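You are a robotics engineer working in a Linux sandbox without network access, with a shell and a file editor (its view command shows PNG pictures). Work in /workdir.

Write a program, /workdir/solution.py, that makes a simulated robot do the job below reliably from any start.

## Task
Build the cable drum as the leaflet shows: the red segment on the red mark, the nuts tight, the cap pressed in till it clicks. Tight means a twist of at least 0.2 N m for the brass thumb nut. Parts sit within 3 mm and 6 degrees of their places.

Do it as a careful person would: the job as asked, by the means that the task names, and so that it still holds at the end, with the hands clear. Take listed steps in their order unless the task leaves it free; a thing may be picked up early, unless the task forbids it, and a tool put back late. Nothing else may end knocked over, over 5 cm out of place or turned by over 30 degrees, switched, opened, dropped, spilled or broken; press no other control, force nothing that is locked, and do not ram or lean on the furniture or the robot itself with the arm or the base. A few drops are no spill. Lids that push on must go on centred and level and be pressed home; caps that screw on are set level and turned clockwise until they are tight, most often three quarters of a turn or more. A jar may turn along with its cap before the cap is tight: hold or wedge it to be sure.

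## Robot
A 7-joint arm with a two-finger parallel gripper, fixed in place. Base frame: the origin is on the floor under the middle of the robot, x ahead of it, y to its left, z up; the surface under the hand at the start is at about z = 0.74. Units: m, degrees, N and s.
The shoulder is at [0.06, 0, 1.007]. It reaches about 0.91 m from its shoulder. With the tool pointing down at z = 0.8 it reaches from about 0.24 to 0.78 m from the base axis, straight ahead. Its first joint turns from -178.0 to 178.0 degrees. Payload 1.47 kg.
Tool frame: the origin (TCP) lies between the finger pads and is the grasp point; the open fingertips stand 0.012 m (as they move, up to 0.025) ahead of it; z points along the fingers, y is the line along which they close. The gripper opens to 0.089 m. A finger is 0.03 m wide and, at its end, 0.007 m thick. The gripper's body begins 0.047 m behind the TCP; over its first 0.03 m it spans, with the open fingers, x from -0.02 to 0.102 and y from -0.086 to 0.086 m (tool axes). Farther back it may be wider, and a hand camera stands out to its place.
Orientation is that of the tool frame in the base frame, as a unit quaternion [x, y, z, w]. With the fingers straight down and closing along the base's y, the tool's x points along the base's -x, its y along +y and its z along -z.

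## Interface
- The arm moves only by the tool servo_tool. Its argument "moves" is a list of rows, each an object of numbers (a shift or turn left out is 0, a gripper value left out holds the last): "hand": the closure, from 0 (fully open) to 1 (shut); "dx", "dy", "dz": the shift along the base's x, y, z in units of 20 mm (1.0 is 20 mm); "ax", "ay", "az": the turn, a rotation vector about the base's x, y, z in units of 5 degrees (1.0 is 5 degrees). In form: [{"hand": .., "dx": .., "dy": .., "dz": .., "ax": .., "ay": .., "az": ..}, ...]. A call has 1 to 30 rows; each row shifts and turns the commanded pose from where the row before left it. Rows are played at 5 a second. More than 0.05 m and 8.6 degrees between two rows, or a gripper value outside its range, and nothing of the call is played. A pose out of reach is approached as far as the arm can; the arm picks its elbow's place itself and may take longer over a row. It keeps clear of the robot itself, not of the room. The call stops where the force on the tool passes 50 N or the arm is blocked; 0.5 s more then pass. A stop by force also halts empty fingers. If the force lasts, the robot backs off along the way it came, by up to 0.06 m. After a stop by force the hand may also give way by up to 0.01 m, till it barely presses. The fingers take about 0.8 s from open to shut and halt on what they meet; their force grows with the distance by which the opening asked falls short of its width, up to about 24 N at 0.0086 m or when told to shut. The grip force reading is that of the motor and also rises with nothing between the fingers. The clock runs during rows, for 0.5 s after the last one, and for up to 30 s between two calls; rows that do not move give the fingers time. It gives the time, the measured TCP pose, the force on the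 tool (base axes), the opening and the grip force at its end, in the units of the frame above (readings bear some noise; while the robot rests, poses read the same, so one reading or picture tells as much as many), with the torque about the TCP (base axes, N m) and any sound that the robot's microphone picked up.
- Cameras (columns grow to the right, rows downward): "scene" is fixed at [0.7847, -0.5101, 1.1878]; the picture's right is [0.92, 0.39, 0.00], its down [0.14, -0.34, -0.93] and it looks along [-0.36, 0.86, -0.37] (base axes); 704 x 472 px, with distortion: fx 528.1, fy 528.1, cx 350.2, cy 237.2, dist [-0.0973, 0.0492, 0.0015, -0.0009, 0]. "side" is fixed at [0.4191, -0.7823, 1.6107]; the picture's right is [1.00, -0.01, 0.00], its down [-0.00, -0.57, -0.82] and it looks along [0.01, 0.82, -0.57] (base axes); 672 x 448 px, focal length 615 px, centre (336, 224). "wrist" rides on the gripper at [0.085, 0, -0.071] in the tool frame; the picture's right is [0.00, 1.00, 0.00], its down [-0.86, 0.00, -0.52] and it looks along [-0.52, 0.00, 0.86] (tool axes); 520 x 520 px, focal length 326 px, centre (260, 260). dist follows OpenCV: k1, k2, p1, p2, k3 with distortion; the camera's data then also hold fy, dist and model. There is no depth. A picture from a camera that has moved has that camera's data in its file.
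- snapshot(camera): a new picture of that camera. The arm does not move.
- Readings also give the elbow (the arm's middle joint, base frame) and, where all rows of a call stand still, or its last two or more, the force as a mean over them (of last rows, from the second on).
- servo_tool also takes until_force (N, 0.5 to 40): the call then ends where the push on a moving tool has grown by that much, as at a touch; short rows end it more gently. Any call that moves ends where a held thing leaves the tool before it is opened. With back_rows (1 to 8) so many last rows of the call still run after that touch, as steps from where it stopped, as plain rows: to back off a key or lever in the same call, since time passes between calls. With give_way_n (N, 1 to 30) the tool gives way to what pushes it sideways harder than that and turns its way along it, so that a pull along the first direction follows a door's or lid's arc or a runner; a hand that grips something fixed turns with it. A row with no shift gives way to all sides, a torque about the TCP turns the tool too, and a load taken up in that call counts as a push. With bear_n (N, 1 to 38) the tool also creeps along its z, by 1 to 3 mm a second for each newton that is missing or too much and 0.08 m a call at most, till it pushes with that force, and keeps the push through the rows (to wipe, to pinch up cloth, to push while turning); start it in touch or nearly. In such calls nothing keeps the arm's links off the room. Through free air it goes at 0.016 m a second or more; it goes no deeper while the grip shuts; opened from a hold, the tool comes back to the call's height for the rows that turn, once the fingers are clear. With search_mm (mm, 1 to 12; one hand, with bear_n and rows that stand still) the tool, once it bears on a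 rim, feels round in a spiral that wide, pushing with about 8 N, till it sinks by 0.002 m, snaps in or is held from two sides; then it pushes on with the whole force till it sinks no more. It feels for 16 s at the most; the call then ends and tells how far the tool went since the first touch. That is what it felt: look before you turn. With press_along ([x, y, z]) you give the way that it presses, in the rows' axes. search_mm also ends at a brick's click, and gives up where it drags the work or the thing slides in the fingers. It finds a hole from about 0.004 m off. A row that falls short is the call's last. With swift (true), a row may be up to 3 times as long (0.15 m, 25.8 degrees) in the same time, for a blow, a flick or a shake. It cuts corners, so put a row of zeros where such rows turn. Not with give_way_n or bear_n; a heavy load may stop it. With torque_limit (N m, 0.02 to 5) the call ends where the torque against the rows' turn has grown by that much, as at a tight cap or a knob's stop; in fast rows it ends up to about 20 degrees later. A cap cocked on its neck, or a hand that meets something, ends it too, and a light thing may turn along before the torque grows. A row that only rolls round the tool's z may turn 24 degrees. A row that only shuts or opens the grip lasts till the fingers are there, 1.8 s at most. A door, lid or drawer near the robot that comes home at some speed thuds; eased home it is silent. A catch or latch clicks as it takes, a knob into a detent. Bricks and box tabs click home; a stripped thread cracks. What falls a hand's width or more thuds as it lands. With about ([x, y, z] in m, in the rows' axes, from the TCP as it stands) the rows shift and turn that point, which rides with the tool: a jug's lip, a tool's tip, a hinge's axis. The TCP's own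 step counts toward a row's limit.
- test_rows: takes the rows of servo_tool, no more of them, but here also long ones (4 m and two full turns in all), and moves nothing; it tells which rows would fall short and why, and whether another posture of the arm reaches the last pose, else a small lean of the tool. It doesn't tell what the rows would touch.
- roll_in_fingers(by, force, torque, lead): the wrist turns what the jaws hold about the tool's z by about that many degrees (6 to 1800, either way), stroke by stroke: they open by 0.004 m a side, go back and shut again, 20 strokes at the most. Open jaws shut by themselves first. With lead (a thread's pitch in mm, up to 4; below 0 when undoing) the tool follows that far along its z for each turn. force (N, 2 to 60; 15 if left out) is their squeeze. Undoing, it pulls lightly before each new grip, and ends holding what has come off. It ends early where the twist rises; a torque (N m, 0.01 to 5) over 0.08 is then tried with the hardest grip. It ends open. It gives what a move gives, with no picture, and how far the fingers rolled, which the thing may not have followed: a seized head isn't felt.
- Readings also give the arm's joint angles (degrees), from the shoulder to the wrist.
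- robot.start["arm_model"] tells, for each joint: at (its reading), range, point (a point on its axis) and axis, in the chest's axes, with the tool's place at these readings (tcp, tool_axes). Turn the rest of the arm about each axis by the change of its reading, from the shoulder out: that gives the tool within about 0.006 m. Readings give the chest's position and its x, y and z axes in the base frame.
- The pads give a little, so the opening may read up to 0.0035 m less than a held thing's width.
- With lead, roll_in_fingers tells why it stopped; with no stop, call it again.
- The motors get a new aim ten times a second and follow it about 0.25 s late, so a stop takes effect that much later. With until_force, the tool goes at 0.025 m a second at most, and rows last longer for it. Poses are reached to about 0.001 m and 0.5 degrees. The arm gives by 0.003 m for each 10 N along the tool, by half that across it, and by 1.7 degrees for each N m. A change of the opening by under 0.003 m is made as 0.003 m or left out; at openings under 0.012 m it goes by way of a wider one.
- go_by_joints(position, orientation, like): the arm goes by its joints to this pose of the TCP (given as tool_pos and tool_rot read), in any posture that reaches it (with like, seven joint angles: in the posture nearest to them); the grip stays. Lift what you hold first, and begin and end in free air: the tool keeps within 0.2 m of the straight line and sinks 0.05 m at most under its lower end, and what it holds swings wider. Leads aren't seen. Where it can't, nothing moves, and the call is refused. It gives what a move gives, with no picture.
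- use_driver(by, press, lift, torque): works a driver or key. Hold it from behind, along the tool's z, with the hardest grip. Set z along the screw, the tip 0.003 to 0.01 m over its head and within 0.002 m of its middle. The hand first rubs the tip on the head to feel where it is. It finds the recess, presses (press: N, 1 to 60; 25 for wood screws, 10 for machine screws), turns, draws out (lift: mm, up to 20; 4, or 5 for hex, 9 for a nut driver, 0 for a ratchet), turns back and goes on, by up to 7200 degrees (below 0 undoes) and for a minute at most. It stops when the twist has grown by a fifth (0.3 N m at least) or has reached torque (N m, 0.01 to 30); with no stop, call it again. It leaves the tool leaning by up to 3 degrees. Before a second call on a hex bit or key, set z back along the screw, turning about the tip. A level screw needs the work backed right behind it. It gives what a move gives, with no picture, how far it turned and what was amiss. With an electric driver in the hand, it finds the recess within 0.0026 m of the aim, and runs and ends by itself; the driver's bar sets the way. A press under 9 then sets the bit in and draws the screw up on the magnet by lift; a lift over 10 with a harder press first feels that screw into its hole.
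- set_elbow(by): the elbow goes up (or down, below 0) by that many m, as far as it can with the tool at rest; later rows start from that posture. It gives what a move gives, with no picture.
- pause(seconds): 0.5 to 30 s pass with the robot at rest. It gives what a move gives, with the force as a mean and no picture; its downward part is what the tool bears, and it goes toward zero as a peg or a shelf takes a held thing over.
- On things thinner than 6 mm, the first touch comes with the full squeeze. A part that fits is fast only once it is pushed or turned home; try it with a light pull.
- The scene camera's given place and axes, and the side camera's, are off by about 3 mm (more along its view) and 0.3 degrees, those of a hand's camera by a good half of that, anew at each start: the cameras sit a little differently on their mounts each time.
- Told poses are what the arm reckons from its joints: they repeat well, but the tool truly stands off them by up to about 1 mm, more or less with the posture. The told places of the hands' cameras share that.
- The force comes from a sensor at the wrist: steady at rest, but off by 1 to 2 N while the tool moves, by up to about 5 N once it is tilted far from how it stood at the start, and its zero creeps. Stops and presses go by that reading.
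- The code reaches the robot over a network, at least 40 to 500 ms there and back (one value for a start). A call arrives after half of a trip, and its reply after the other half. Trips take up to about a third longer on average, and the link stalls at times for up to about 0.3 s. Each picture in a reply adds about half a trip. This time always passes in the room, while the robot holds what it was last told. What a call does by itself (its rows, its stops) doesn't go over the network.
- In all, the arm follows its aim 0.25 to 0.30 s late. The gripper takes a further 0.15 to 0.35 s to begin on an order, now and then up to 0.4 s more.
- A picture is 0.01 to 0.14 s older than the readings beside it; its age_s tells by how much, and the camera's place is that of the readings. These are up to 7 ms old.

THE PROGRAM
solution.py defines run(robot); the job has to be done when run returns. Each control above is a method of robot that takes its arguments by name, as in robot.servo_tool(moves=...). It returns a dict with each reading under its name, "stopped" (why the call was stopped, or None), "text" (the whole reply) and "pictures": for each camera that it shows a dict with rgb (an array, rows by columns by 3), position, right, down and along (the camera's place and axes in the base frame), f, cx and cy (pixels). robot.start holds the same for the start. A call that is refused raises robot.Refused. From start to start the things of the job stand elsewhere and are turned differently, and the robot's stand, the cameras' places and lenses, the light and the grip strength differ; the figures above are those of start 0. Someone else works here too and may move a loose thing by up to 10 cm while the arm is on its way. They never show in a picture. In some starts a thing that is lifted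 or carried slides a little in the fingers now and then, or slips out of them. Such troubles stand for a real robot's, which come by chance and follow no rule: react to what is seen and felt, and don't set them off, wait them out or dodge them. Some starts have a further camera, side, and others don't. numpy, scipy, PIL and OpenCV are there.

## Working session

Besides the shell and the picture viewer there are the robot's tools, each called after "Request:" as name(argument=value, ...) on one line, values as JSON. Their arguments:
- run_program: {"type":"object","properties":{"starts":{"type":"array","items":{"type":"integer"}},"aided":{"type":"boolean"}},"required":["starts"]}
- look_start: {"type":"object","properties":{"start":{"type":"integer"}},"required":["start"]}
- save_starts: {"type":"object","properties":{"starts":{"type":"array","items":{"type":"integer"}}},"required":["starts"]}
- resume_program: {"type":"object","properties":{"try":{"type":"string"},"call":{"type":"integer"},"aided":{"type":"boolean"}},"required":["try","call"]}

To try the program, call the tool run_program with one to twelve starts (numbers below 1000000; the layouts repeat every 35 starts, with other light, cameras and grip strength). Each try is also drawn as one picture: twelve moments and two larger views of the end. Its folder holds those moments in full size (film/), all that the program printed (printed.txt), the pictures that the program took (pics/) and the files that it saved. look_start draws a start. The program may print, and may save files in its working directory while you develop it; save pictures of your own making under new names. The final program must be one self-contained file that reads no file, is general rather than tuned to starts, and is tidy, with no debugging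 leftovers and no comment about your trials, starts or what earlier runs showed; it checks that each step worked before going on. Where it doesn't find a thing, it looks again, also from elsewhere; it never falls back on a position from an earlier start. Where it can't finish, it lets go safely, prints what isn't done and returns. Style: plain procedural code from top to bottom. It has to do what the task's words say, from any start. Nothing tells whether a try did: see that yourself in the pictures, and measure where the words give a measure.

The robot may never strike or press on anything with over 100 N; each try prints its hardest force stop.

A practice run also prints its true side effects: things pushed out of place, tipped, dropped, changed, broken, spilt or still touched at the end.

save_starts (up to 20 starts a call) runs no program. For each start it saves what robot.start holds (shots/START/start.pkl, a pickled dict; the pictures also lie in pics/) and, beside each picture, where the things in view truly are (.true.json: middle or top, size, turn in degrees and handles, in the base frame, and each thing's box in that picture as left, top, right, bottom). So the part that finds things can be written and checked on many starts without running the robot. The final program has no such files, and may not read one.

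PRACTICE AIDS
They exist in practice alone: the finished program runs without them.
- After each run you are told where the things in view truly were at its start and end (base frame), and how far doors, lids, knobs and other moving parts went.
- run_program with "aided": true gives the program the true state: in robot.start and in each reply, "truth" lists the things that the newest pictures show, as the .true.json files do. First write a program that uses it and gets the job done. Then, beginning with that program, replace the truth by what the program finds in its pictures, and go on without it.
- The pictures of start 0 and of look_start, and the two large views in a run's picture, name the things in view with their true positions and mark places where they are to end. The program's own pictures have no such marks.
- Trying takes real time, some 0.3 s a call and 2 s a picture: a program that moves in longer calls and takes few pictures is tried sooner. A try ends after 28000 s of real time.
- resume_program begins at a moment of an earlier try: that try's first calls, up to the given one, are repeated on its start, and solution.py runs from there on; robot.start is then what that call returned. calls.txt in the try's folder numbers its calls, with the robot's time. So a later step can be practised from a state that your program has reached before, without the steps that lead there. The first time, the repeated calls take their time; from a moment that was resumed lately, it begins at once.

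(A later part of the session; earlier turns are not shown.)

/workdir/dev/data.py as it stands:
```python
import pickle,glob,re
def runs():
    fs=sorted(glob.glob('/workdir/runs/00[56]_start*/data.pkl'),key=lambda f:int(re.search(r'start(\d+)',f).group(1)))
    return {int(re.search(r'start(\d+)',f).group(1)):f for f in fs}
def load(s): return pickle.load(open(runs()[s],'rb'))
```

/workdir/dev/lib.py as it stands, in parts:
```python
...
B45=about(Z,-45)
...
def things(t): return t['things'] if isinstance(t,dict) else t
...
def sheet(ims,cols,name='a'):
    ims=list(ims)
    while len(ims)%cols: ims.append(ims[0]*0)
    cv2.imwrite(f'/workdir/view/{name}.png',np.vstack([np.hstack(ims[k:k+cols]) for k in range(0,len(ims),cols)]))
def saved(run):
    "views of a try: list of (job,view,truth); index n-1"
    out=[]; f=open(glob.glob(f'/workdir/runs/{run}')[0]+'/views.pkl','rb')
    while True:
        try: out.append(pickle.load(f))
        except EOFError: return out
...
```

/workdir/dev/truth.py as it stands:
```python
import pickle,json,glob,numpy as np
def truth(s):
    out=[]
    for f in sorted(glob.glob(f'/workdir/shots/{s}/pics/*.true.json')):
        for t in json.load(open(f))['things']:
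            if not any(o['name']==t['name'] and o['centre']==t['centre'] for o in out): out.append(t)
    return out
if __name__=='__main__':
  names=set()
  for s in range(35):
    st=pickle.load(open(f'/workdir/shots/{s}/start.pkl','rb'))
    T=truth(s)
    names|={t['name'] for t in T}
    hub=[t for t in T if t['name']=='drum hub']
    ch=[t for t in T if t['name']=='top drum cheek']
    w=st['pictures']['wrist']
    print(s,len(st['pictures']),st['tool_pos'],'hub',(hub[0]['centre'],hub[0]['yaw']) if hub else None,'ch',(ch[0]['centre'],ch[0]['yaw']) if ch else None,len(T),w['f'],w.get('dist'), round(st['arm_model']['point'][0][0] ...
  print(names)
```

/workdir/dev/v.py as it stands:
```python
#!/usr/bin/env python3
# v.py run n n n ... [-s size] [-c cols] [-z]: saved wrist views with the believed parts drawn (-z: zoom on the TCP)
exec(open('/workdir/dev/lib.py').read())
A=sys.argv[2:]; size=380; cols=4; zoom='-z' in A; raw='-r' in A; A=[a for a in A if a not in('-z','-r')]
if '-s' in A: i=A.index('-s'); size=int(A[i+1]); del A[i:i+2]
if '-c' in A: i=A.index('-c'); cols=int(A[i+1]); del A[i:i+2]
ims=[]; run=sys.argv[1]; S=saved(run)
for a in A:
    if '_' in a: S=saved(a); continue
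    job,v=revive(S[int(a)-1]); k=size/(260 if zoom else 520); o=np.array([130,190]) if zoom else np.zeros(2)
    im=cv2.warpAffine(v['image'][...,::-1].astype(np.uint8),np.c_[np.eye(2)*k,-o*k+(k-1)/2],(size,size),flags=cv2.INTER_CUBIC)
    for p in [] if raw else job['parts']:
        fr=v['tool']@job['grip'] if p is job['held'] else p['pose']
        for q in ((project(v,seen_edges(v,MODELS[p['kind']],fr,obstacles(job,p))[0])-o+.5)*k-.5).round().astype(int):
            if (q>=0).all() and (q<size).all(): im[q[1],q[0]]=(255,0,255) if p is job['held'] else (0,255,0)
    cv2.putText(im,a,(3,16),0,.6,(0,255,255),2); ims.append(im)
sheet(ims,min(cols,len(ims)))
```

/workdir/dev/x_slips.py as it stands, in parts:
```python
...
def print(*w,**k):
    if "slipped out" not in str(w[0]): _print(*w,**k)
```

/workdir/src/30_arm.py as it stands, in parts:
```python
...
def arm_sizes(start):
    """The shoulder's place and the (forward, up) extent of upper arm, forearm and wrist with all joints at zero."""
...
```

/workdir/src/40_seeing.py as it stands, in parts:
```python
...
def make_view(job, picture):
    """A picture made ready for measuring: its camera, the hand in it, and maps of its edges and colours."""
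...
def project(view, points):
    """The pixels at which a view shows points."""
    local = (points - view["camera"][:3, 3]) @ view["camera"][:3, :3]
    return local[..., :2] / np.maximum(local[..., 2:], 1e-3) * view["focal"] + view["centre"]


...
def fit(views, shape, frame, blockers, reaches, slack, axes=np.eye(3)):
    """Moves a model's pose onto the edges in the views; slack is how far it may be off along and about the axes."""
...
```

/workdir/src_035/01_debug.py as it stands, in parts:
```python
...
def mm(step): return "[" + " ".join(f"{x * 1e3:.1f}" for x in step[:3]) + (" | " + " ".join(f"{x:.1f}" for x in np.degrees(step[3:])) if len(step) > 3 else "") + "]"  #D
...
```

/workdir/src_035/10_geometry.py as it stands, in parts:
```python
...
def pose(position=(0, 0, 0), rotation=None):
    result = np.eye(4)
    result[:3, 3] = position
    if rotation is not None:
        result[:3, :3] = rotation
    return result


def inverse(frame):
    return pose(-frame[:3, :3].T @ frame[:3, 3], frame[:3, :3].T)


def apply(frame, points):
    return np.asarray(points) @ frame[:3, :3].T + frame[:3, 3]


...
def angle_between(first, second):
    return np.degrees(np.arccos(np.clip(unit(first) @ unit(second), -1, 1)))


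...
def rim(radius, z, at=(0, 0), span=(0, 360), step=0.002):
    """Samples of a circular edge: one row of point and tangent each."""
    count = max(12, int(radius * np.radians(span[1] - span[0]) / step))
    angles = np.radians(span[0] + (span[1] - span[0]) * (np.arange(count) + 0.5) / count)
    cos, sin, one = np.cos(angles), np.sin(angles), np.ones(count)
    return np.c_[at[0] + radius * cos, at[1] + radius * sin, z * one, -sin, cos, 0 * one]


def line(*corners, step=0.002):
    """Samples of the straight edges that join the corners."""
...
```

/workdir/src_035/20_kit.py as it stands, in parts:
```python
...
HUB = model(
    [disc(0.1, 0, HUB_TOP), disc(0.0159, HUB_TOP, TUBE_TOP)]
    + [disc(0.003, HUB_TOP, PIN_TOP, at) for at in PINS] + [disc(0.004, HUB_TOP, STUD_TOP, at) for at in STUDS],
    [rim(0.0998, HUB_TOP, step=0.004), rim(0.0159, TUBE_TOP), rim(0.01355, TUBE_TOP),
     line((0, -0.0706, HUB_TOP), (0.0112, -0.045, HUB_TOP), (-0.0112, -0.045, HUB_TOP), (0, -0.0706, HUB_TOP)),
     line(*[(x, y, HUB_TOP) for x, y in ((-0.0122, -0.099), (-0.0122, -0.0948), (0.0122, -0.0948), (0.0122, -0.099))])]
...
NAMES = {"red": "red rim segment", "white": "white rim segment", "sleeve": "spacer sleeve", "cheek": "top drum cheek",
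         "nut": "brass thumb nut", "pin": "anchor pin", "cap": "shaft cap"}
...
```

Request:
run_program(starts=[351,357,364,369,376,383], aided=true)

```text
start 351: the program ran to its end; ended at 1263 s after 602 calls; force stops 0; side effects: none; picture: runs/039_start351/film.png
truly, at the start (base frame, m): red rim segment middle [0.425, 0.503, 0.765], turned -43.0 degrees; white rim segment middle [0.305, 0.606, 0.765], turned 135.0 degrees; white rim segment middle [0.482, 0.56, 0.765], turned -47.0 degrees; white rim segment middle [0.394, 0.727, 0.764], turned -121.0 degrees; white rim segment middle [0.369, 0.447, 0.765], turned -44.0 degrees; white rim segment middle [0.246, 0.562, 0.765], turned -177.0 degrees; top drum cheek middle [0.758, 0.206, 0.771], turned -45.0 degrees; spacer sleeve middle [0.366, 0.568, 0.766], turned 17.0 degrees; spacer sleeve middle [0.499, 0.239, 0.766], turned 54.0 degrees; spacer sleeve middle [0.344, 0.364, 0.748], turned -46.0 degrees; anchor pin middle [0.717, 0.052, 0.776], turned -45.0 degrees; brass thumb nut middle [0.396, 0.3, 0.752], turned 136.0 degrees; brass thumb nut middle [0.569, 0.201, 0.761], turned -45.0 degrees; brass thumb nut middle [0.611, 0.158, 0.761], turned -45.0 degrees; shaft cap middle [0.663, 0.104, 0.763], turned -45.0 degrees
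truly, at the end (base frame, m): red rim segment middle [0.523, 0.332, 0.799], turned -45.0 degrees; white rim segment middle [0.503, 0.407, 0.799], turned -106.0 degrees; white rim segment middle [0.634, 0.442, 0.799], turned 135.0 degrees; white rim segment middle [0.558, 0.462, 0.799], turned -165.0 degrees; white rim segment middle [0.654, 0.366, 0.799], turned 74.0 degrees; white rim segment middle [0.598, 0.311, 0.799], turned 15.0 degrees; top drum cheek middle [0.578, 0.386, 0.822], turned -45.0 degrees; spacer sleeve middle [0.592, 0.439, 0.8], turned 107.0 degrees; spacer sleeve middle [0.616, 0.348, 0.8], turned -8.0 degrees; spacer sleeve middle [0.526, 0.373, 0.8], turned 74.0 degrees; anchor pin middle [0.519, 0.329, 0.811], turned -45.0 degrees; brass thumb nut middle [0.592, 0.439, 0.824], turned 125.0 degrees; brass thumb nut middle [0.616, 0.348, 0.824], turned -51.0 degrees; brass thumb nut middle [0.526, 0.373, 0.824], turned -9.0 degrees; shaft cap middle [0.578, 0.386, 0.844], turned -55.0 degrees; drum hub middle [0.578, 0.386, 0.798], turned -45.0 degrees
The nut is tight at 0.27 N m.
The nut is tight at 0.25 N m.
The nut is tight at 0.29 N m.
The drum is built.

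start 357: the program ran to its end; ended at 1466 s after 642 calls; force stops 0; side effects: none; picture: runs/039_start357/film.png
truly, at the start (base frame, m): red rim segment middle [0.39, 0.539, 0.765], turned -43.0 degrees; white rim segment middle [0.172, 0.56, 0.765], turned 149.0 degrees; white rim segment middle [0.447, 0.595, 0.765], turned -47.0 degrees; white rim segment middle [0.392, 0.726, 0.765], turned 56.0 degrees; white rim segment middle [0.334, 0.482, 0.765], turned -44.0 degrees; white rim segment middle [0.243, 0.572, 0.765], turned -46.0 degrees; top drum cheek middle [0.723, 0.242, 0.771], turned -45.0 degrees; spacer sleeve middle [0.303, 0.646, 0.766], turned -97.0 degrees; spacer sleeve middle [0.191, 0.644, 0.748], turned 45.0 degrees; spacer sleeve middle [0.448, 0.322, 0.766], turned -45.0 degrees; anchor pin middle [0.682, 0.088, 0.776], turned -45.0 degrees; brass thumb nut middle [0.491, 0.278, 0.761], turned -45.0 degrees; brass thumb nut middle [0.386, 0.323, 0.752], turned 134.0 degrees; brass thumb nut middle [0.562, 0.193, 0.761], turned 46.0 degrees; shaft cap middle [0.627, 0.139, 0.763], turned -45.0 degrees
truly, at the end (base frame, m): red rim segment middle [0.487, 0.366, 0.799], turned -45.0 degrees; white rim segment middle [0.562, 0.346, 0.799], turned -165.0 degrees; white rim segment middle [0.598, 0.477, 0.799], turned 135.0 degrees; white rim segment middle [0.466, 0.442, 0.799], turned -105.0 degrees; white rim segment middle [0.618, 0.401, 0.799], turned 75.0 degrees; white rim segment middle [0.522, 0.498, 0.799], turned -165.0 degrees; top drum cheek middle [0.542, 0.422, 0.822], turned -45.0 degrees; spacer sleeve middle [0.49, 0.408, 0.8], turned -103.0 degrees; spacer sleeve middle [0.58, 0.384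, 0.8], turned 165.0 degrees; spacer sleeve middle [0.557, 0.474, 0.8], turned 43.0 degrees; anchor pin middle [0.483, 0.363, 0.811], turned -30.0 degrees; brass thumb nut middle [0.58, 0.384, 0.824], turned -52.0 degrees; brass thumb nut middle [0.556, 0.474, 0.824], turned 17.0 degrees; brass thumb nut middle [0.49, 0.408, 0.824], turned 37.0 degrees; shaft cap middle [0.542, 0.422, 0.844], turned -45.0 degrees; drum hub middle [0.542, 0.422, 0.798], turned -45.0 degrees
The white rim segment did not go in and was put down again.
The nut is tight at 0.31 N m.
The nut is tight at 0.26 N m.
The nut is tight at 0.29 N m.
The drum is built.

start 364: the program ran to its end; ended at 1356 s after 615 calls; force stops 0; side effects: none; picture: runs/039_start364/film.png
truly, at the start (base frame, m): red rim segment middle [0.249, 0.468, 0.765], turned -43.0 degrees; white rim segment middle [0.17, 0.61, 0.765], turned 135.0 degrees; white rim segment middle [0.305, 0.524, 0.765], turned -47.0 degrees; white rim segment middle [0.223, 0.66, 0.765], turned 127.0 degrees; white rim segment middle [0.192, 0.411, 0.765], turned -44.0 degrees; white rim segment middle [0.062, 0.534, 0.765], turned -65.0 degrees; top drum cheek middle [0.581, 0.171, 0.771], turned -45.0 degrees; spacer sleeve middle [0.104, 0.435, 0.766], turned -165.0 degrees; spacer sleeve middle [0.269, 0.288, 0.766], turned -45.0 degrees; spacer sleeve middle [0.217, 0.266, 0.748], turned 136.0 degrees; anchor pin middle [0.54, 0.017, 0.776], turned -45.0 degrees; brass thumb nut middle [0.166, 0.333, 0.752], turned -44.0 degrees; brass thumb nut middle [0.267, 0.229, 0.752], turned -44.0 degrees; brass thumb nut middle [0.398, 0.134, 0.761], turned 163.0 degrees; shaft cap middle [0.486, 0.068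, 0.763], turned -45.0 degrees; drum hub middle [0.401, 0.351, 0.798], turned -45.0 degrees
truly, at the end (base frame, m): red rim segment middle [0.346, 0.296, 0.799], turned -45.0 degrees; white rim segment middle [0.456, 0.406, 0.799], turned 135.0 degrees; white rim segment middle [0.325, 0.371, 0.799], turned -105.0 degrees; white rim segment middle [0.381, 0.427, 0.799], turned -165.0 degrees; white rim segment middle [0.477, 0.331, 0.799], turned 75.0 degrees; white rim segment middle [0.422, 0.275, 0.799], turned 15.0 degrees; top drum cheek middle [0.401, 0.35, 0.822], turned -45.0 degrees; spacer sleeve middle [0.415, 0.403, 0.8], turned 105.0 degrees; spacer sleeve middle [0.439, 0.312, 0.8], turned 30.0 degrees; spacer sleeve middle [0.349, 0.337, 0.8], turned 140.0 degrees; anchor pin middle [0.343, 0.292, 0.811], turned -45.0 degrees; brass thumb nut middle [0.439, 0.313, 0.824], turned -49.0 degrees; brass thumb nut middle [0.415, 0.403, 0.824], turned 39.0 degrees; brass thumb nut middle [0.349, 0.337, 0.824], turned 154.0 degrees; shaft cap middle [0.401, 0.351, 0.844], turned -1.0 degrees; drum hub middle [0.401, 0.351, 0.798], turned -45.0 degrees
The nut is tight at 0.26 N m.
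The nut is tight at 0.24 N m.
The nut is tight at 0.27 N m.
The drum is built.

start 369: the program ran to its end; ended at 2437 s after 832 calls; force stops 0; side effects: drum rim5 on the floor; picture: runs/039_start369/film.png
truly, at the start (base frame, m): red rim segment middle [0.425, 0.432, 0.765], turned -43.0 degrees; white rim segment middle [0.308, 0.561, 0.765], turned -57.0 degrees; white rim segment middle [0.482, 0.489, 0.765], turned -47.0 degrees; white rim segment middle [0.374, 0.666, 0.762], turned -88.0 degrees; white rim segment middle [0.369, 0.376, 0.765], turned -44.0 degrees; white rim segment middle [0.192, 0.425, 0.755], turned -19.0 degrees; top drum cheek middle [0.758, 0.136, 0.771], turned -45.0 degrees; spacer sleeve middle [0.336, 0.463, 0.766], turned 79.0 degrees; spacer sleeve middle [0.461, 0.573, 0.766], turned -170.0 degrees; spacer sleeve middle [0.381, 0.268, 0.752], turned 52.0 degrees; anchor pin middle [0.717, -0.019, 0.776], turned -45.0 degrees; brass thumb nut middle [0.5, 0.144, 0.751], turned -80.0 degrees; brass thumb nut middle [0.569, 0.13, 0.761], turned -45.0 degrees; brass thumb nut middle [0.623, 0.084, 0.761], turned -134.0 degrees; shaft cap middle [0.663, 0.033, 0.763], turned -45.0 degrees; drum parts board middle [0.557, 0.295, 0.76], turned -45.0 degrees
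truly, at the end (base frame, m): red rim segment middle [0.522, 0.26, 0.799], turned -45.0 degrees; white rim segment middle [0.598, 0.24, 0.799], turned 15.0 degrees; white rim segment middle [0.633, 0.371, 0.799], turned 135.0 degrees; white rim segment middle [0.557, 0.391, 0.799], turned -165.0 degrees; white rim segment middle [0.654, 0.296, 0.799], turned 75.0 degrees; white rim segment middle [0.156, 0.735, 0.012], turned -127.0 degrees; top drum cheek middle [0.758, 0.136, 0.771], turned -45.0 degrees; spacer sleeve middle [0.336, 0.463, 0.766], turned 79.0 degrees; spacer sleeve middle [0.461, 0.573, 0.766], turned -170.0 degrees; spacer sleeve middle [0.381, 0.268, 0.752], turned 52.0 degrees; anchor pin middle [0.717, -0.019, 0.776], turned -45.0 degrees; brass thumb nut middle [0.5, 0.144, 0.751], turned -80.0 degrees; brass thumb nut middle [0.569, 0.13, 0.761], turned -45.0 degrees; brass thumb nut middle [0.623, 0.084, 0.761], turned -134.0 degrees; shaft cap middle [0.663, 0.033, 0.763], turned -45.0 degrees
Not done: still to be built in: white rim segment, spacer sleeve, spacer sleeve, spacer sleeve, top drum cheek, brass thumb nut, brass thumb nut, brass thumb nut, anchor pin, shaft cap.

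start 376: the program ran to its end; ended at 1126 s after 426 calls; force stops 0; side effects: none; picture: runs/039_start376/film.png
truly, at the start (base frame, m): red rim segment middle [0.39, 0.326, 0.765], turned -43.0 degrees; white rim segment middle [0.33, 0.426, 0.765], turned -142.0 degrees; white rim segment middle [0.447, 0.383, 0.765], turned -47.0 degrees; white rim segment middle [0.361, 0.559, 0.761], turned 100.0 degrees; white rim segment middle [0.333, 0.27, 0.765], turned -44.0 degrees; white rim segment middle [0.208, 0.394, 0.765], turned -88.0 degrees; top drum cheek middle [0.723, 0.03, 0.771], turned -45.0 degrees; spacer sleeve middle [0.374, 0.183, 0.766], turned -45.0 degrees; spacer sleeve middle [0.411, 0.146, 0.766], turned -45.0 degrees; spacer sleeve middle [0.585, -0.019, 0.766], turned -64.0 degrees; anchor pin middle [0.682, -0.125, 0.776], turned -45.0 degrees; brass thumb nut middle [0.455, 0.12, 0.761], turned -135.0 degrees; brass thumb nut middle [0.475, 0.026, 0.752], turned -44.0 degrees; brass thumb nut middle [0.567, -0.064, 0.751], turned -54.0 degrees; shaft cap middle [0.643, -0.096, 0.763], turned -142.0 degrees; drum hub middle [0.542, 0.21, 0.798], turned -45.0 degrees
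truly, at the end (base frame, m): red rim segment middle [0.487, 0.154, 0.799], turned -45.0 degrees; white rim segment middle [0.618, 0.189, 0.799], turned 76.0 degrees; white rim segment middle [0.512, 0.336, 0.765], turned -102.0 degrees; white rim segment middle [0.563, 0.134, 0.799], turned 15.0 degrees; white rim segment middle [0.598, 0.265, 0.799], turned 135.0 degrees; white rim segment middle [0.522, 0.286, 0.799], turned -165.0 degrees; top drum cheek middle [0.723, 0.03, 0.771], turned -45.0 degrees; spacer sleeve middle [0.374, 0.183, 0.766], turned -45.0 degrees; spacer sleeve middle [0.411, 0.146, 0.766], turned -45.0 degrees; spacer sleeve middle [0.585, -0.019, 0.766], turned -64.0 degrees; anchor pin middle [0.682, -0.125, 0.776], turned -45.0 degrees; brass thumb nut middle [0.455, 0.12, 0.761], turned -135.0 degrees; brass thumb nut middle [0.475, 0.026, 0.752], turned -44.0 degrees; brass thumb nut middle [0.567, -0.064, 0.751], turned -54.0 degrees; shaft cap middle [0.643, -0.096, 0.763], turned -142.0 degrees
Not done: still to be built in: white rim segment, spacer sleeve, spacer sleeve, spacer sleeve, top drum cheek, brass thumb nut, brass thumb nut, brass thumb nut, anchor pin, shaft cap.

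start 383: the program ran to its end; ended at 1161 s after 568 calls; force stops 0; side effects: none; picture: runs/039_start383/film.png
truly, at the start (base frame, m): red rim segment middle [0.425, 0.503, 0.765], turned -43.0 degrees; white rim segment middle [0.305, 0.633, 0.765], turned 151.0 degrees; white rim segment middle [0.482, 0.56, 0.765], turned -47.0 degrees; white rim segment middle [0.395, 0.702, 0.765], turned 28.0 degrees; white rim segment middle [0.369, 0.447, 0.765], turned -44.0 degrees; white rim segment middle [0.268, 0.515, 0.765], turned 11.0 degrees; top drum cheek middle [0.758, 0.206, 0.771], turned -45.0 degrees; spacer sleeve middle [0.325, 0.428, 0.766], turned 162.0 degrees; spacer sleeve middle [0.407, 0.329, 0.766], turned -11.0 degrees; spacer sleeve middle [0.483, 0.286, 0.766], turned -45.0 degrees; anchor pin middle [0.717, 0.052, 0.776], turned -45.0 degrees; brass thumb nut middle [0.624, 0.155, 0.761], turned 123.0 degrees; brass thumb nut middle [0.524, 0.241, 0.761], turned 78.0 degrees; brass thumb nut middle [0.364, 0.351, 0.751], turned -36.0 degrees; shaft cap middle [0.663, 0.104, 0.763], turned -45.0 degrees; drum hub middle [0.578, 0.387, 0.798], turned -45.0 degrees
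truly, at the end (base frame, m): red rim segment middle [0.523, 0.331, 0.799], turned -45.0 degrees; white rim segment middle [0.502, 0.407, 0.799], turned -105.0 degrees; white rim segment middle [0.633, 0.442, 0.799], turned 135.0 degrees; white rim segment middle [0.598, 0.311, 0.799], turned 15.0 degrees; white rim segment middle [0.654, 0.366, 0.799], turned 75.0 degrees; white rim segment middle [0.557, 0.462, 0.799], turned -165.0 degrees; top drum cheek middle [0.578, 0.387, 0.822], turned -45.0 degrees; spacer sleeve middle [0.525, 0.373, 0.8], turned 148.0 degrees; spacer sleeve middle [0.592, 0.439, 0.8], turned 63.0 degrees; spacer sleeve middle [0.616, 0.348, 0.8], turned -119.0 degrees; anchor pin middle [0.52, 0.329, 0.811], turned -45.0 degrees; brass thumb nut middle [0.616, 0.348, 0.824], turned 114.0 degrees; brass thumb nut middle [0.592, 0.439, 0.824], turned 71.0 degrees; brass thumb nut middle [0.526, 0.373, 0.824], turned -38.0 degrees; shaft cap middle [0.578, 0.387, 0.844], turned -45.0 degrees; drum hub middle [0.578, 0.387, 0.798], turned -45.0 degrees
The nut is tight at 0.28 N m.
The nut is tight at 0.30 N m.
The nut is tight at 0.29 N m.
The drum is built.
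```

```bash
cd /workdir; for s in 369 376; do echo == $s; awk '/STEP/{n++} n>=6' runs/039_start$s/log.txt | grep -vE "seed|call " | cut -c1-170 | head -48; done; grep -c "PRACTICE" runs/039_*/log.txt
```

```text
== 369
584 STEP white 128
628  inspect white [81, 82, 83, 84] 0.43 [-139.4 93.7 19.3] tilt 93 yaw -179 moved [-8.6 -17.7 2.2] TRUTH [9.0 -88.0 30.8] tilt 0 vs 93
756   found white 0.26 [327.2 -179.6 9.0] tilt 103 yaw -0 TRUTH [-85.3 282.5 41.3] tilt 0 vs 103
807  inspect white [107, 108] 0.19 [307.7 -178.0 22.1] tilt 93 yaw 1 moved [-12.7 15.0 13.1] TRUTH [-71.4 267.3 28.3] tilt 0 vs 93
877   found white 0.45 [-150.9 95.4 22.1] tilt 82 yaw -1 TRUTH [17.7 -98.5 28.3] tilt 0 vs 82
927  inspect white [120, 121, 122, 123] 0.37 [-128.8 92.7 19.4] tilt 84 yaw 1 moved [13.7 -17.6 -2.7] TRUTH [3.1 -80.4 31.0] tilt 0 vs 84
1060   found white 0.21 [90.2 93.1 59.6] tilt 81 yaw 1 TRUTH [-53.9 -20.8 -18.3] tilt 0 vs 81
1125  inspect white [146, 147, 148, 149] 0.44 [51.3 128.3 7.0] tilt 94 yaw 0 moved [-2.5 52.5 -52.6] TRUTH [-73.1 0.9 43.5] tilt 0 vs 94
1197   found white 0.51 [-124.4 88.3 22.4] tilt 80 yaw 178 TRUTH [2.3 -75.2 28.0] tilt 0 vs 80
1240  inspect white [161, 162, 163, 164] 0.36 [-123.1 91.4 9.8] tilt 88 yaw -179 moved [3.2 1.2 -12.6] TRUTH [0.2 -76.5 31.4] tilt 0 vs 88
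1240   gone white 0.27 [-123.1 91.4 9.8] tilt 88 yaw -179 [161, 162, 163, 164]
1371   found white 0.31 [155.8 112.8 44.1] tilt 94 yaw 0 TRUTH [-114.9 11.0 6.4] tilt 0 vs 94
1414  inspect white [187, 188] 0.34 [171.1 117.3 11.3] tilt 86 yaw 1 moved [14.0 -7.6 -32.8] TRUTH [-129.2 19.8 39.0] tilt 0 vs 86
1622   found white 0.52 [-142.8 93.5 9.0] tilt 99 yaw -1 TRUTH [11.7 -91.8 32.3] tilt 0 vs 99
1676  inspect white [222, 223, 224, 225] 0.4 [-139.0 92.0 13.0] tilt 88 yaw 0 moved [1.6 -3.7 4.0] TRUTH [10.2 -86.9 28.4] tilt 0 vs 88
1676   gone white 0.25 [-139.0 92.0 13.0] tilt 88 yaw 0 [222, 223, 224, 225]
1884   found white 0.5 [-123.4 86.8 22.1] tilt 104 yaw -1 TRUTH [2.6 -73.8 28.2] tilt 0 vs 104
1930  inspect white [259, 260, 261, 262] 0.36 [-121.4 91.6 12.1] tilt 86 yaw 0 moved [4.8 1.9 -10.0] TRUTH [-1.6 -74.4 29.2] tilt 0 vs 86
1930   gone white 0.18 [-121.4 91.6 12.1] tilt 86 yaw 0 [259, 260, 261, 262]
1997   found white 0.44 [-165.3 113.3 24.9] tilt 83 yaw 179 TRUTH [13.7 -121.6 25.5] tilt 0 vs 83
2022  inspect white [274, 275] 0.35 [-155.2 117.2 10.8] tilt 87 yaw -1 moved [9.9 -4.4 -14.1] TRUTH [5.2 -117.5 39.6] tilt 0 vs 87
== 376
658 STEP white 157
668  inspect white [84, 85] 0.21 [334.3 -177.2 9.4] tilt 93 yaw -1 moved [5.5 -2.6 0.2] TRUTH [-91.1 285.6 41.2] tilt 0 vs 93
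736   found white 0.55 [-122.9 69.3 27.2] tilt 7 yaw 125 TRUTH [3.0 -9.5 -14.9] tilt 0 vs 7
758  inspect white [97, 98] 0.36 [-119.3 72.7 14.2] tilt 4 yaw 117 moved [5.1 -0.2 -13.0] TRUTH [-1.8 -8.6 -1.8] tilt 0 vs 4
758  plan (0.93, 'w24 t7 c0.2 g16', '[-70.0 -43.2 66.9] tilt 173 yaw 120')
780  last look 99 0.34 [0.0 0.0 0.1 | 0.0 -0.0 0.3] TRUTH [-1.8 -8.6 -1.8] tilt 0 vs 4
829   found white 0.42 [-124.8 57.5 32.8] tilt 11 yaw 131 TRUTH [12.6 -2.9 -20.6] tilt 0 vs 11
850  inspect white [111, 112] 0.36 [-117.9 70.2 12.0] tilt 0 yaw 118 moved [13.9 4.1 -20.7] TRUTH [-1.1 -6.0 -0.0] tilt 0 vs 0
850  plan (0.25, 'w24 t7 c0.2 g16', '[-70.0 -43.2 66.9] tilt 173 yaw 120')
878  last look 113 0.36 [0.1 -0.2 0.8 | 0.0 -0.0 0.2] TRUTH [-1.1 -6.0 -0.0] tilt 0 vs 0
runs/039_start351/log.txt:3
runs/039_start357/log.txt:5
runs/039_start364/log.txt:3
runs/039_start369/log.txt:3
runs/039_start376/log.txt:2
runs/039_start383/log.txt:3
```

```bash
cd /workdir && for s in 369 376; do echo == $s; grep -vE "seed|call " runs/039_start$s/log.txt | grep -B4 -A4 PRACTICE | cut -c1-150 ; done; tail -12 runs/039_start376/log.txt | cut -c1-150; python3 dev/v.py 039_start376 97 98 99 111 112 113 -s 330 -c 3
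```

```text
== 369
112  plan (0.0, 'w24 t0 c0.0 g16', '[-0.0 -82.2 67.0] tilt 180 yaw 0')
118  last look 18 0.79 [0.2 0.1 0.4 | 0.0 0.0 0.0] 
125  gripped 0.0239 [-0.7 0.2 -1.0 | 0.2 0.1 -0.0] [-0.1, 0.1, 0.1]
126  lifted [-190.3 -29.9 12.6] tilt 0 yaw -178 to [-190.1 -30.1 47.7] tilt 0 yaw -178
126 PRACTICE SLIP
129    travel failed True [36.6 -64.8 -28.1 | -0.5 -0.0 -0.5] [44.2, 17.4, -7.7, 110.2, 3.4, 52.4, 79.3] [ 29.  19.   0. 113.  -0.  48.  74.]
129   carry failed False
129  DROPPED [-71.1 -62.4 125.1] tilt 180 yaw 0
139   found red 0.71 [-135.9 -45.5 12.0] tilt 0 yaw 180 
--
238  plan (1.17, 'w24 t0 c0.0 g16', '[71.2 41.1 67.0] tilt 180 yaw 120')
245  last look 34 0.77 [-0.0 -0.1 -0.0 | 0.0 -0.0 -0.1] 
251  gripped 0.0239 [-0.4 -0.4 -0.1 | -0.2 -0.2 0.4] [-0.2, 0.1, 0.0]
253  lifted [-365.1 -22.4 13.3] tilt 0 yaw 168 to [-365.4 -21.8 48.9] tilt 0 yaw 168
253 PRACTICE SLIP
257    travel failed True [204.2 -153.7 -52.6 | 0.1 0.4 76.3] [53.7, 27.9, -6.1, 90.3, 2.9, 62.3, 48.7] [ 26.  46.   0.  69.  -0.  65. -48.]
257   carry failed False
257  DROPPED [-181.7 4.7 148.7] tilt 180 yaw 43
268   found white 0.83 [-227.9 8.5 12.2] tilt 0 yaw -136 
--
379  plan None
379  aside plan (6.11, 'w24 t0 c1.6 g16', '[-492.0 -71.0 3.3] tilt 40 yaw 125')
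386  last look 51 0.67 [-0.1 -0.2 0.3 | 0.0 -0.0 -0.1] 
392  gripped 0.0239 [0.4 -0.4 -0.3 | -0.3 0.3 0.1] [-0.2, 0.2, -0.1]
394 PRACTICE SLIP
396  lifted [-349.6 -196.7 -1.5] tilt 89 yaw -154 to [-349.3 -147.8 23.0] tilt 89 yaw -154
396  DROPPED [-353.1 -149.6 52.1] tilt 173 yaw -154
515   found white 0.38 [-145.9 112.2 17.1] tilt 75 yaw 179 TRUTH [0.5 -107.8 33.2] tilt 0 vs 75
555  inspect white [76, 77] 0.79 [-227.5 8.3 12.1] tilt 0 yaw -136 moved [0.1 -0.4 -0.0] 
== 376
153  plan (0.0, 'w24 t0 c0.0 g16', '[0.0 82.2 67.0] tilt 180 yaw 0')
164  last look 23 0.7 [-0.5 0.6 -1.5 | 0.0 -0.0 0.2] TRUTH [-0.1 0.5 -3.1] tilt 0 vs 1
170  gripped 0.0239 [0.0 0.1 -1.0 | -0.1 -0.4 -0.1] [0.7, -0.5, 0.5]
172  lifted [-190.0 49.9 13.7] tilt 1 yaw 178 to [-189.6 49.7 48.2] tilt 1 yaw 178
172 PRACTICE SLIP
175    travel failed True [90.7 -65.0 -28.6 | -0.0 -0.9 -102.7] [17.9, 24.0, 21.3, 102.1, -9.9, 56.4, -14.7] [26. 32.  0. 93. -0. 55. 72.]
175   carry failed False
175  DROPPED [-110.1 63.9 125.6] tilt 179 yaw 103
259   found white 0.44 [-121.3 60.5 27.9] tilt 27 yaw 105 TRUTH [8.6 -0.7 -16.2] tilt 0 vs 27
--
386  plan (1.38, 'w24 t0 c0.4 g16', '[-65.6 49.5 67.0] tilt 180 yaw 53')
394  last look 49 0.75 [-0.1 0.2 0.2 | 0.0 -0.0 0.1] 
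400  gripped 0.0232 [-0.3 -0.1 0.2 | 0.0 0.1 0.0] [0.3, -0.4, 0.4]
402  lifted [-369.8 -109.9 13.8] tilt 1 yaw 137 to [-370.1 -109.9 48.5] tilt 1 yaw 137
402 PRACTICE SLIP
406    travel failed True [0.4 1.1 -0.1 | -0.1 -0.3 -0.3] [27.6, 23.6, 4.6, 106.1, -2.3, 50.6, 25.0] [ 32.  24.   0. 106.  -0.  50.  24.]
406   carry failed False
406  DROPPED [-65.1 48.6 95.9] tilt 180 yaw 53
419   gone white 0.12 [-121.3 60.5 27.9] tilt 27 yaw 105 [50, 51]
1039    seed white 0.38 [-96.0 76.0 0.0] [139] 0.04
1039    seed white 0.37 [-96.0 76.0 0.0] [139] 0.04
1039    seed white 0.37 [-96.0 76.0 0.0] [139] 0.04
1060       call 405 go_by_joints  F [0.8, -1.1, -0.2] {}
1095    seed white 0.85 [-117.0 79.0 0.0] [152, 136, 153] 0.19
1095    seed white 0.77 [-150.0 112.0 0.0] [152, 136, 153] 0.25
1095    seed white 0.63 [-96.0 115.0 0.0] [152, 136, 154] 0.25
1095    seed white 0.6 [-204.0 112.0 0.0] [136, 154, 155] 0.18
1095    seed white 0.6 [-123.0 64.0 0.0] [152, 153, 136] 0.11
1095    seed white 0.58 [-6.0 109.0 0.0] [152] 0.21
1095    seed white 0.53 [-108.0 79.0 0.0] [152, 136, 153] 0.16
1095    seed white 0.49 [-150.0 112.0 0.0] [152, 136, 153] 0.25
```

View /workdir/view/a.png

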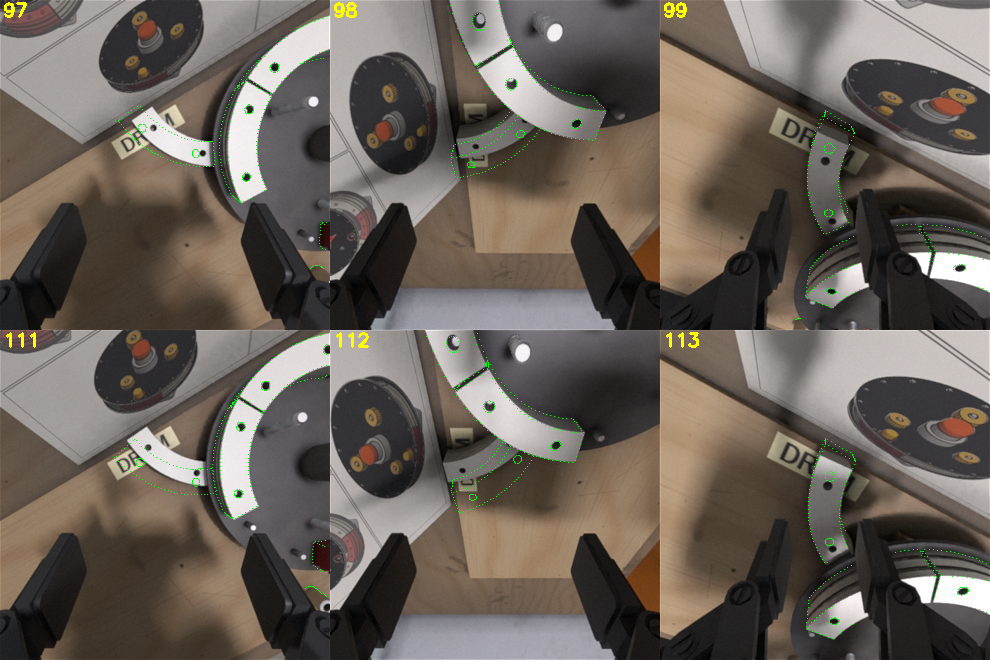

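```bash
cd /workdir && cat > /tmp/t.py <<'E'
exec(open('/workdir/dev/lib.py').read())
from truth import truth
ims=[]
for s in (0,3,6,10,22,26):
    st=pickle.load(open(f'/workdir/shots/{s}/start.pkl','rb'))
    job=dict(robot=None,reading=st,arm=arm_sizes(st),parts=[],held=None,mount=np.eye(4))
    ch=[t for t in truth(s) if t['name']=='top drum cheek'][0]
    kit=pose(np.r_[ch['centre'][:2],.7533]-B45@[.255,0,0],B45)
    v=make_view(job,st['pictures']['scene']); c=apply(kit,Z*.03); p=project(v,c); d=c-v['camera'][:3,3]; k=480/(0.27*v['focal']/norm(d)); print(s,angle_between(-d,Z),k)
    ims.append(cv2.warpAffine((255*(v['image'][...,::-1]/255)**.6).astype(np.uint8),np.array([[k,0,240-k*p[0]],[0,k,140-k*p[1]]]),(480,280),flags=cv2.INTER_CUBIC))
sheet(ims,2)
E
python3 /tmp/t.py
```

```text
0 65.11258268676117 3.235685630968474
3 63.615832800905366 4.29062466128966
6 59.15209086839871 3.408005316498173
10 66.07240744232601 3.254758596642492
22 72.95479216078925 3.1429258943348133
26 60.55184975768804 3.261593849771731
```

View /workdir/view/a.png

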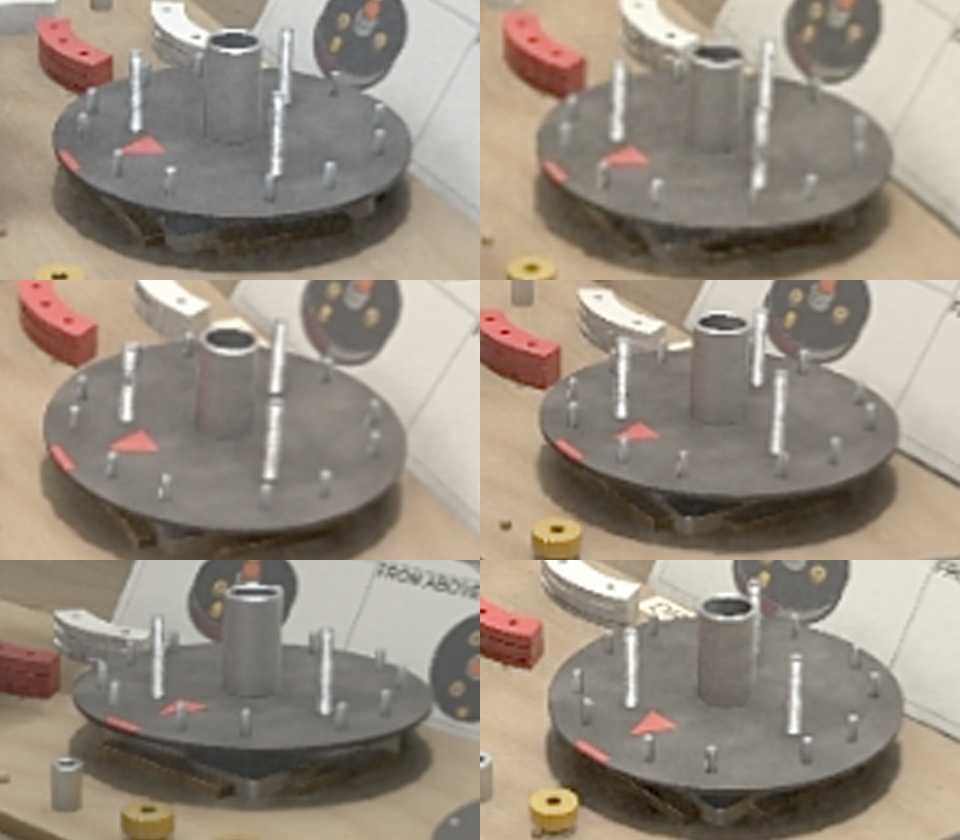

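```bash
cd /workdir; cat > /tmp/t.py <<'E'
exec(open('/workdir/dev/lib.py').read())
S=saved('039_start369')
for n in range(49,76):
    p,job,tr=S[n-1]; print(n,round(job['reading']['t']),[ (mm(apply(inverse(job['kit']),t['centre'])),t['tilt']) for t in things(tr) if t['name']==NAMES['white'] and norm(apply(inverse(job['kit']),t['centre'])[:2])>.25])
E
python3 /tmp/t.py | grep -v '\[\]$'; grep -n -A3 -B2 "394 PRACTICE" runs/039_start369/log.txt | cut -c1-250;  python3 dev/v.py 039_start369 51 52 53 -s 330 -c 3
```

```text
49 373 [('[-350.5 -196.9 2.1]', 90)]
50 379 [('[-350.5 -196.9 2.1]', 90)]
51 386 [('[-350.5 -196.9 2.1]', 90)]
52 403 [('[-595.6 -3.7 -740.9]', 180)]
53 409 [('[-595.6 -3.7 -740.9]', 180)]
54 421 [('[-595.6 -3.7 -740.9]', 180)]
55 424 [('[-595.6 -3.7 -740.9]', 180)]
56 427 [('[-595.6 -3.7 -740.9]', 180)]
57 430 [('[-595.6 -3.7 -740.9]', 180)]
58 434 [('[-595.6 -3.7 -740.9]', 180)]
59 436 [('[-595.6 -3.7 -740.9]', 180)]
60 440 [('[-595.6 -3.7 -740.9]', 180)]
61 443 [('[-595.6 -3.7 -740.9]', 180)]
62 446 [('[-595.6 -3.7 -740.9]', 180)]
63 453 [('[-595.6 -3.7 -740.9]', 180)]
64 456 [('[-595.6 -3.7 -740.9]', 180)]
65 475 [('[-595.6 -3.7 -740.9]', 180)]
66 478 [('[-595.6 -3.7 -740.9]', 180)]
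67 482 [('[-595.6 -3.7 -740.9]', 180)]
68 485 [('[-595.6 -3.7 -740.9]', 180)]
69 488 [('[-595.6 -3.7 -740.9]', 180)]
70 495 [('[-595.6 -3.7 -740.9]', 180)]
71 498 [('[-595.6 -3.7 -740.9]', 180)]
72 503 [('[-595.6 -3.7 -740.9]', 180)]
73 507 [('[-595.6 -3.7 -740.9]', 180)]
74 512 [('[-595.6 -3.7 -740.9]', 180)]
75 515 [('[-595.6 -3.7 -740.9]', 180)]
112-386  last look 51 0.67 [-0.1 -0.2 0.3 | 0.0 -0.0 -0.1] 
113-392  gripped 0.0239 [0.4 -0.4 -0.3 | -0.3 0.3 0.1] [-0.2, 0.2, -0.1]
114:394 PRACTICE SLIP
115-396       call 168   F [-0.3, 0.3, 0.0] {'heard': 'thud'}
116-396  lifted [-349.6 -196.7 -1.5] tilt 89 yaw -154 to [-349.3 -147.8 23.0] tilt 89 yaw -154
117-396  DROPPED [-353.1 -149.6 52.1] tilt 173 yaw -154
```

View /workdir/view/a.png

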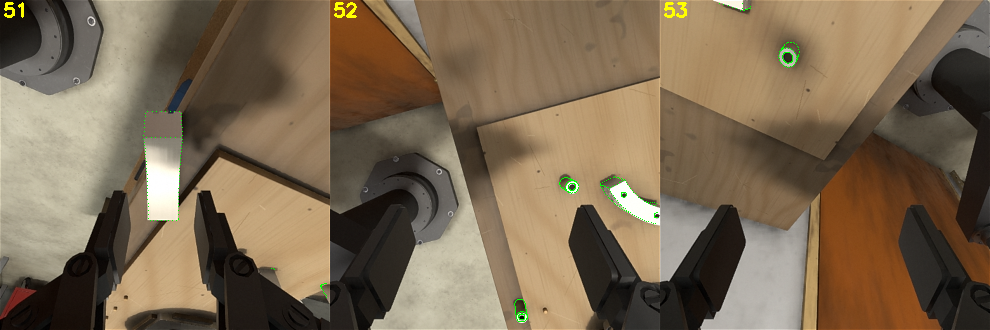

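```bash
cd /workdir && cat > /tmp/t.py <<'E'
exec(open('/workdir/dev/lib.py').read())
from truth import truth
ims=[]
sq=lambda h,z: line((-h,-h,z),(h,-h,z),(h,h,z),(-h,h,z),(-h,-h,z),step=.004)
for s in (22,0):
    st=pickle.load(open(f'/workdir/shots/{s}/start.pkl','rb'))
    job=dict(robot=None,reading=st,arm=arm_sizes(st),parts=[],held=None,mount=np.eye(4))
    ch=[t for t in truth(s) if t['name']=='top drum cheek'][0]
    kit=pose(np.r_[ch['centre'][:2],.7533]-B45@[.255,0,0],B45)
    v=make_view(job,st['pictures']['scene']); kit=fit([v],HUB,kit,[],(6,4,3,2),(.01,.01,.002,1e-4,1e-4,.01))
    c=apply(kit,Z*.02); p=project(v,c); d=c-v['camera'][:3,3]; k=900/(0.23*v['focal']/norm(d)); M=np.array([[k,0,450-k*p[0]],[0,k,130-k*p[1]]])
    im=cv2.warpAffine((255*(v['image'][...,::-1]/255)**.45).astype(np.uint8),M,(900,400),flags=cv2.INTER_CUBIC)
    for E,col in ((sq(.068,0),(0,255,0)),(sq(.06,.01),(0,0,255)),(rim(.1,.03,step=.004),(255,255,0))):
        for q in project(v,apply(kit,E[:,:3])): cv2.circle(im,tuple(np.round(M@[*q,1]).astype(int)),1,col,-1)
    ims.append(im)
sheet(ims,1)
E
python3 /tmp/t.py
```

```text
(no output)
```

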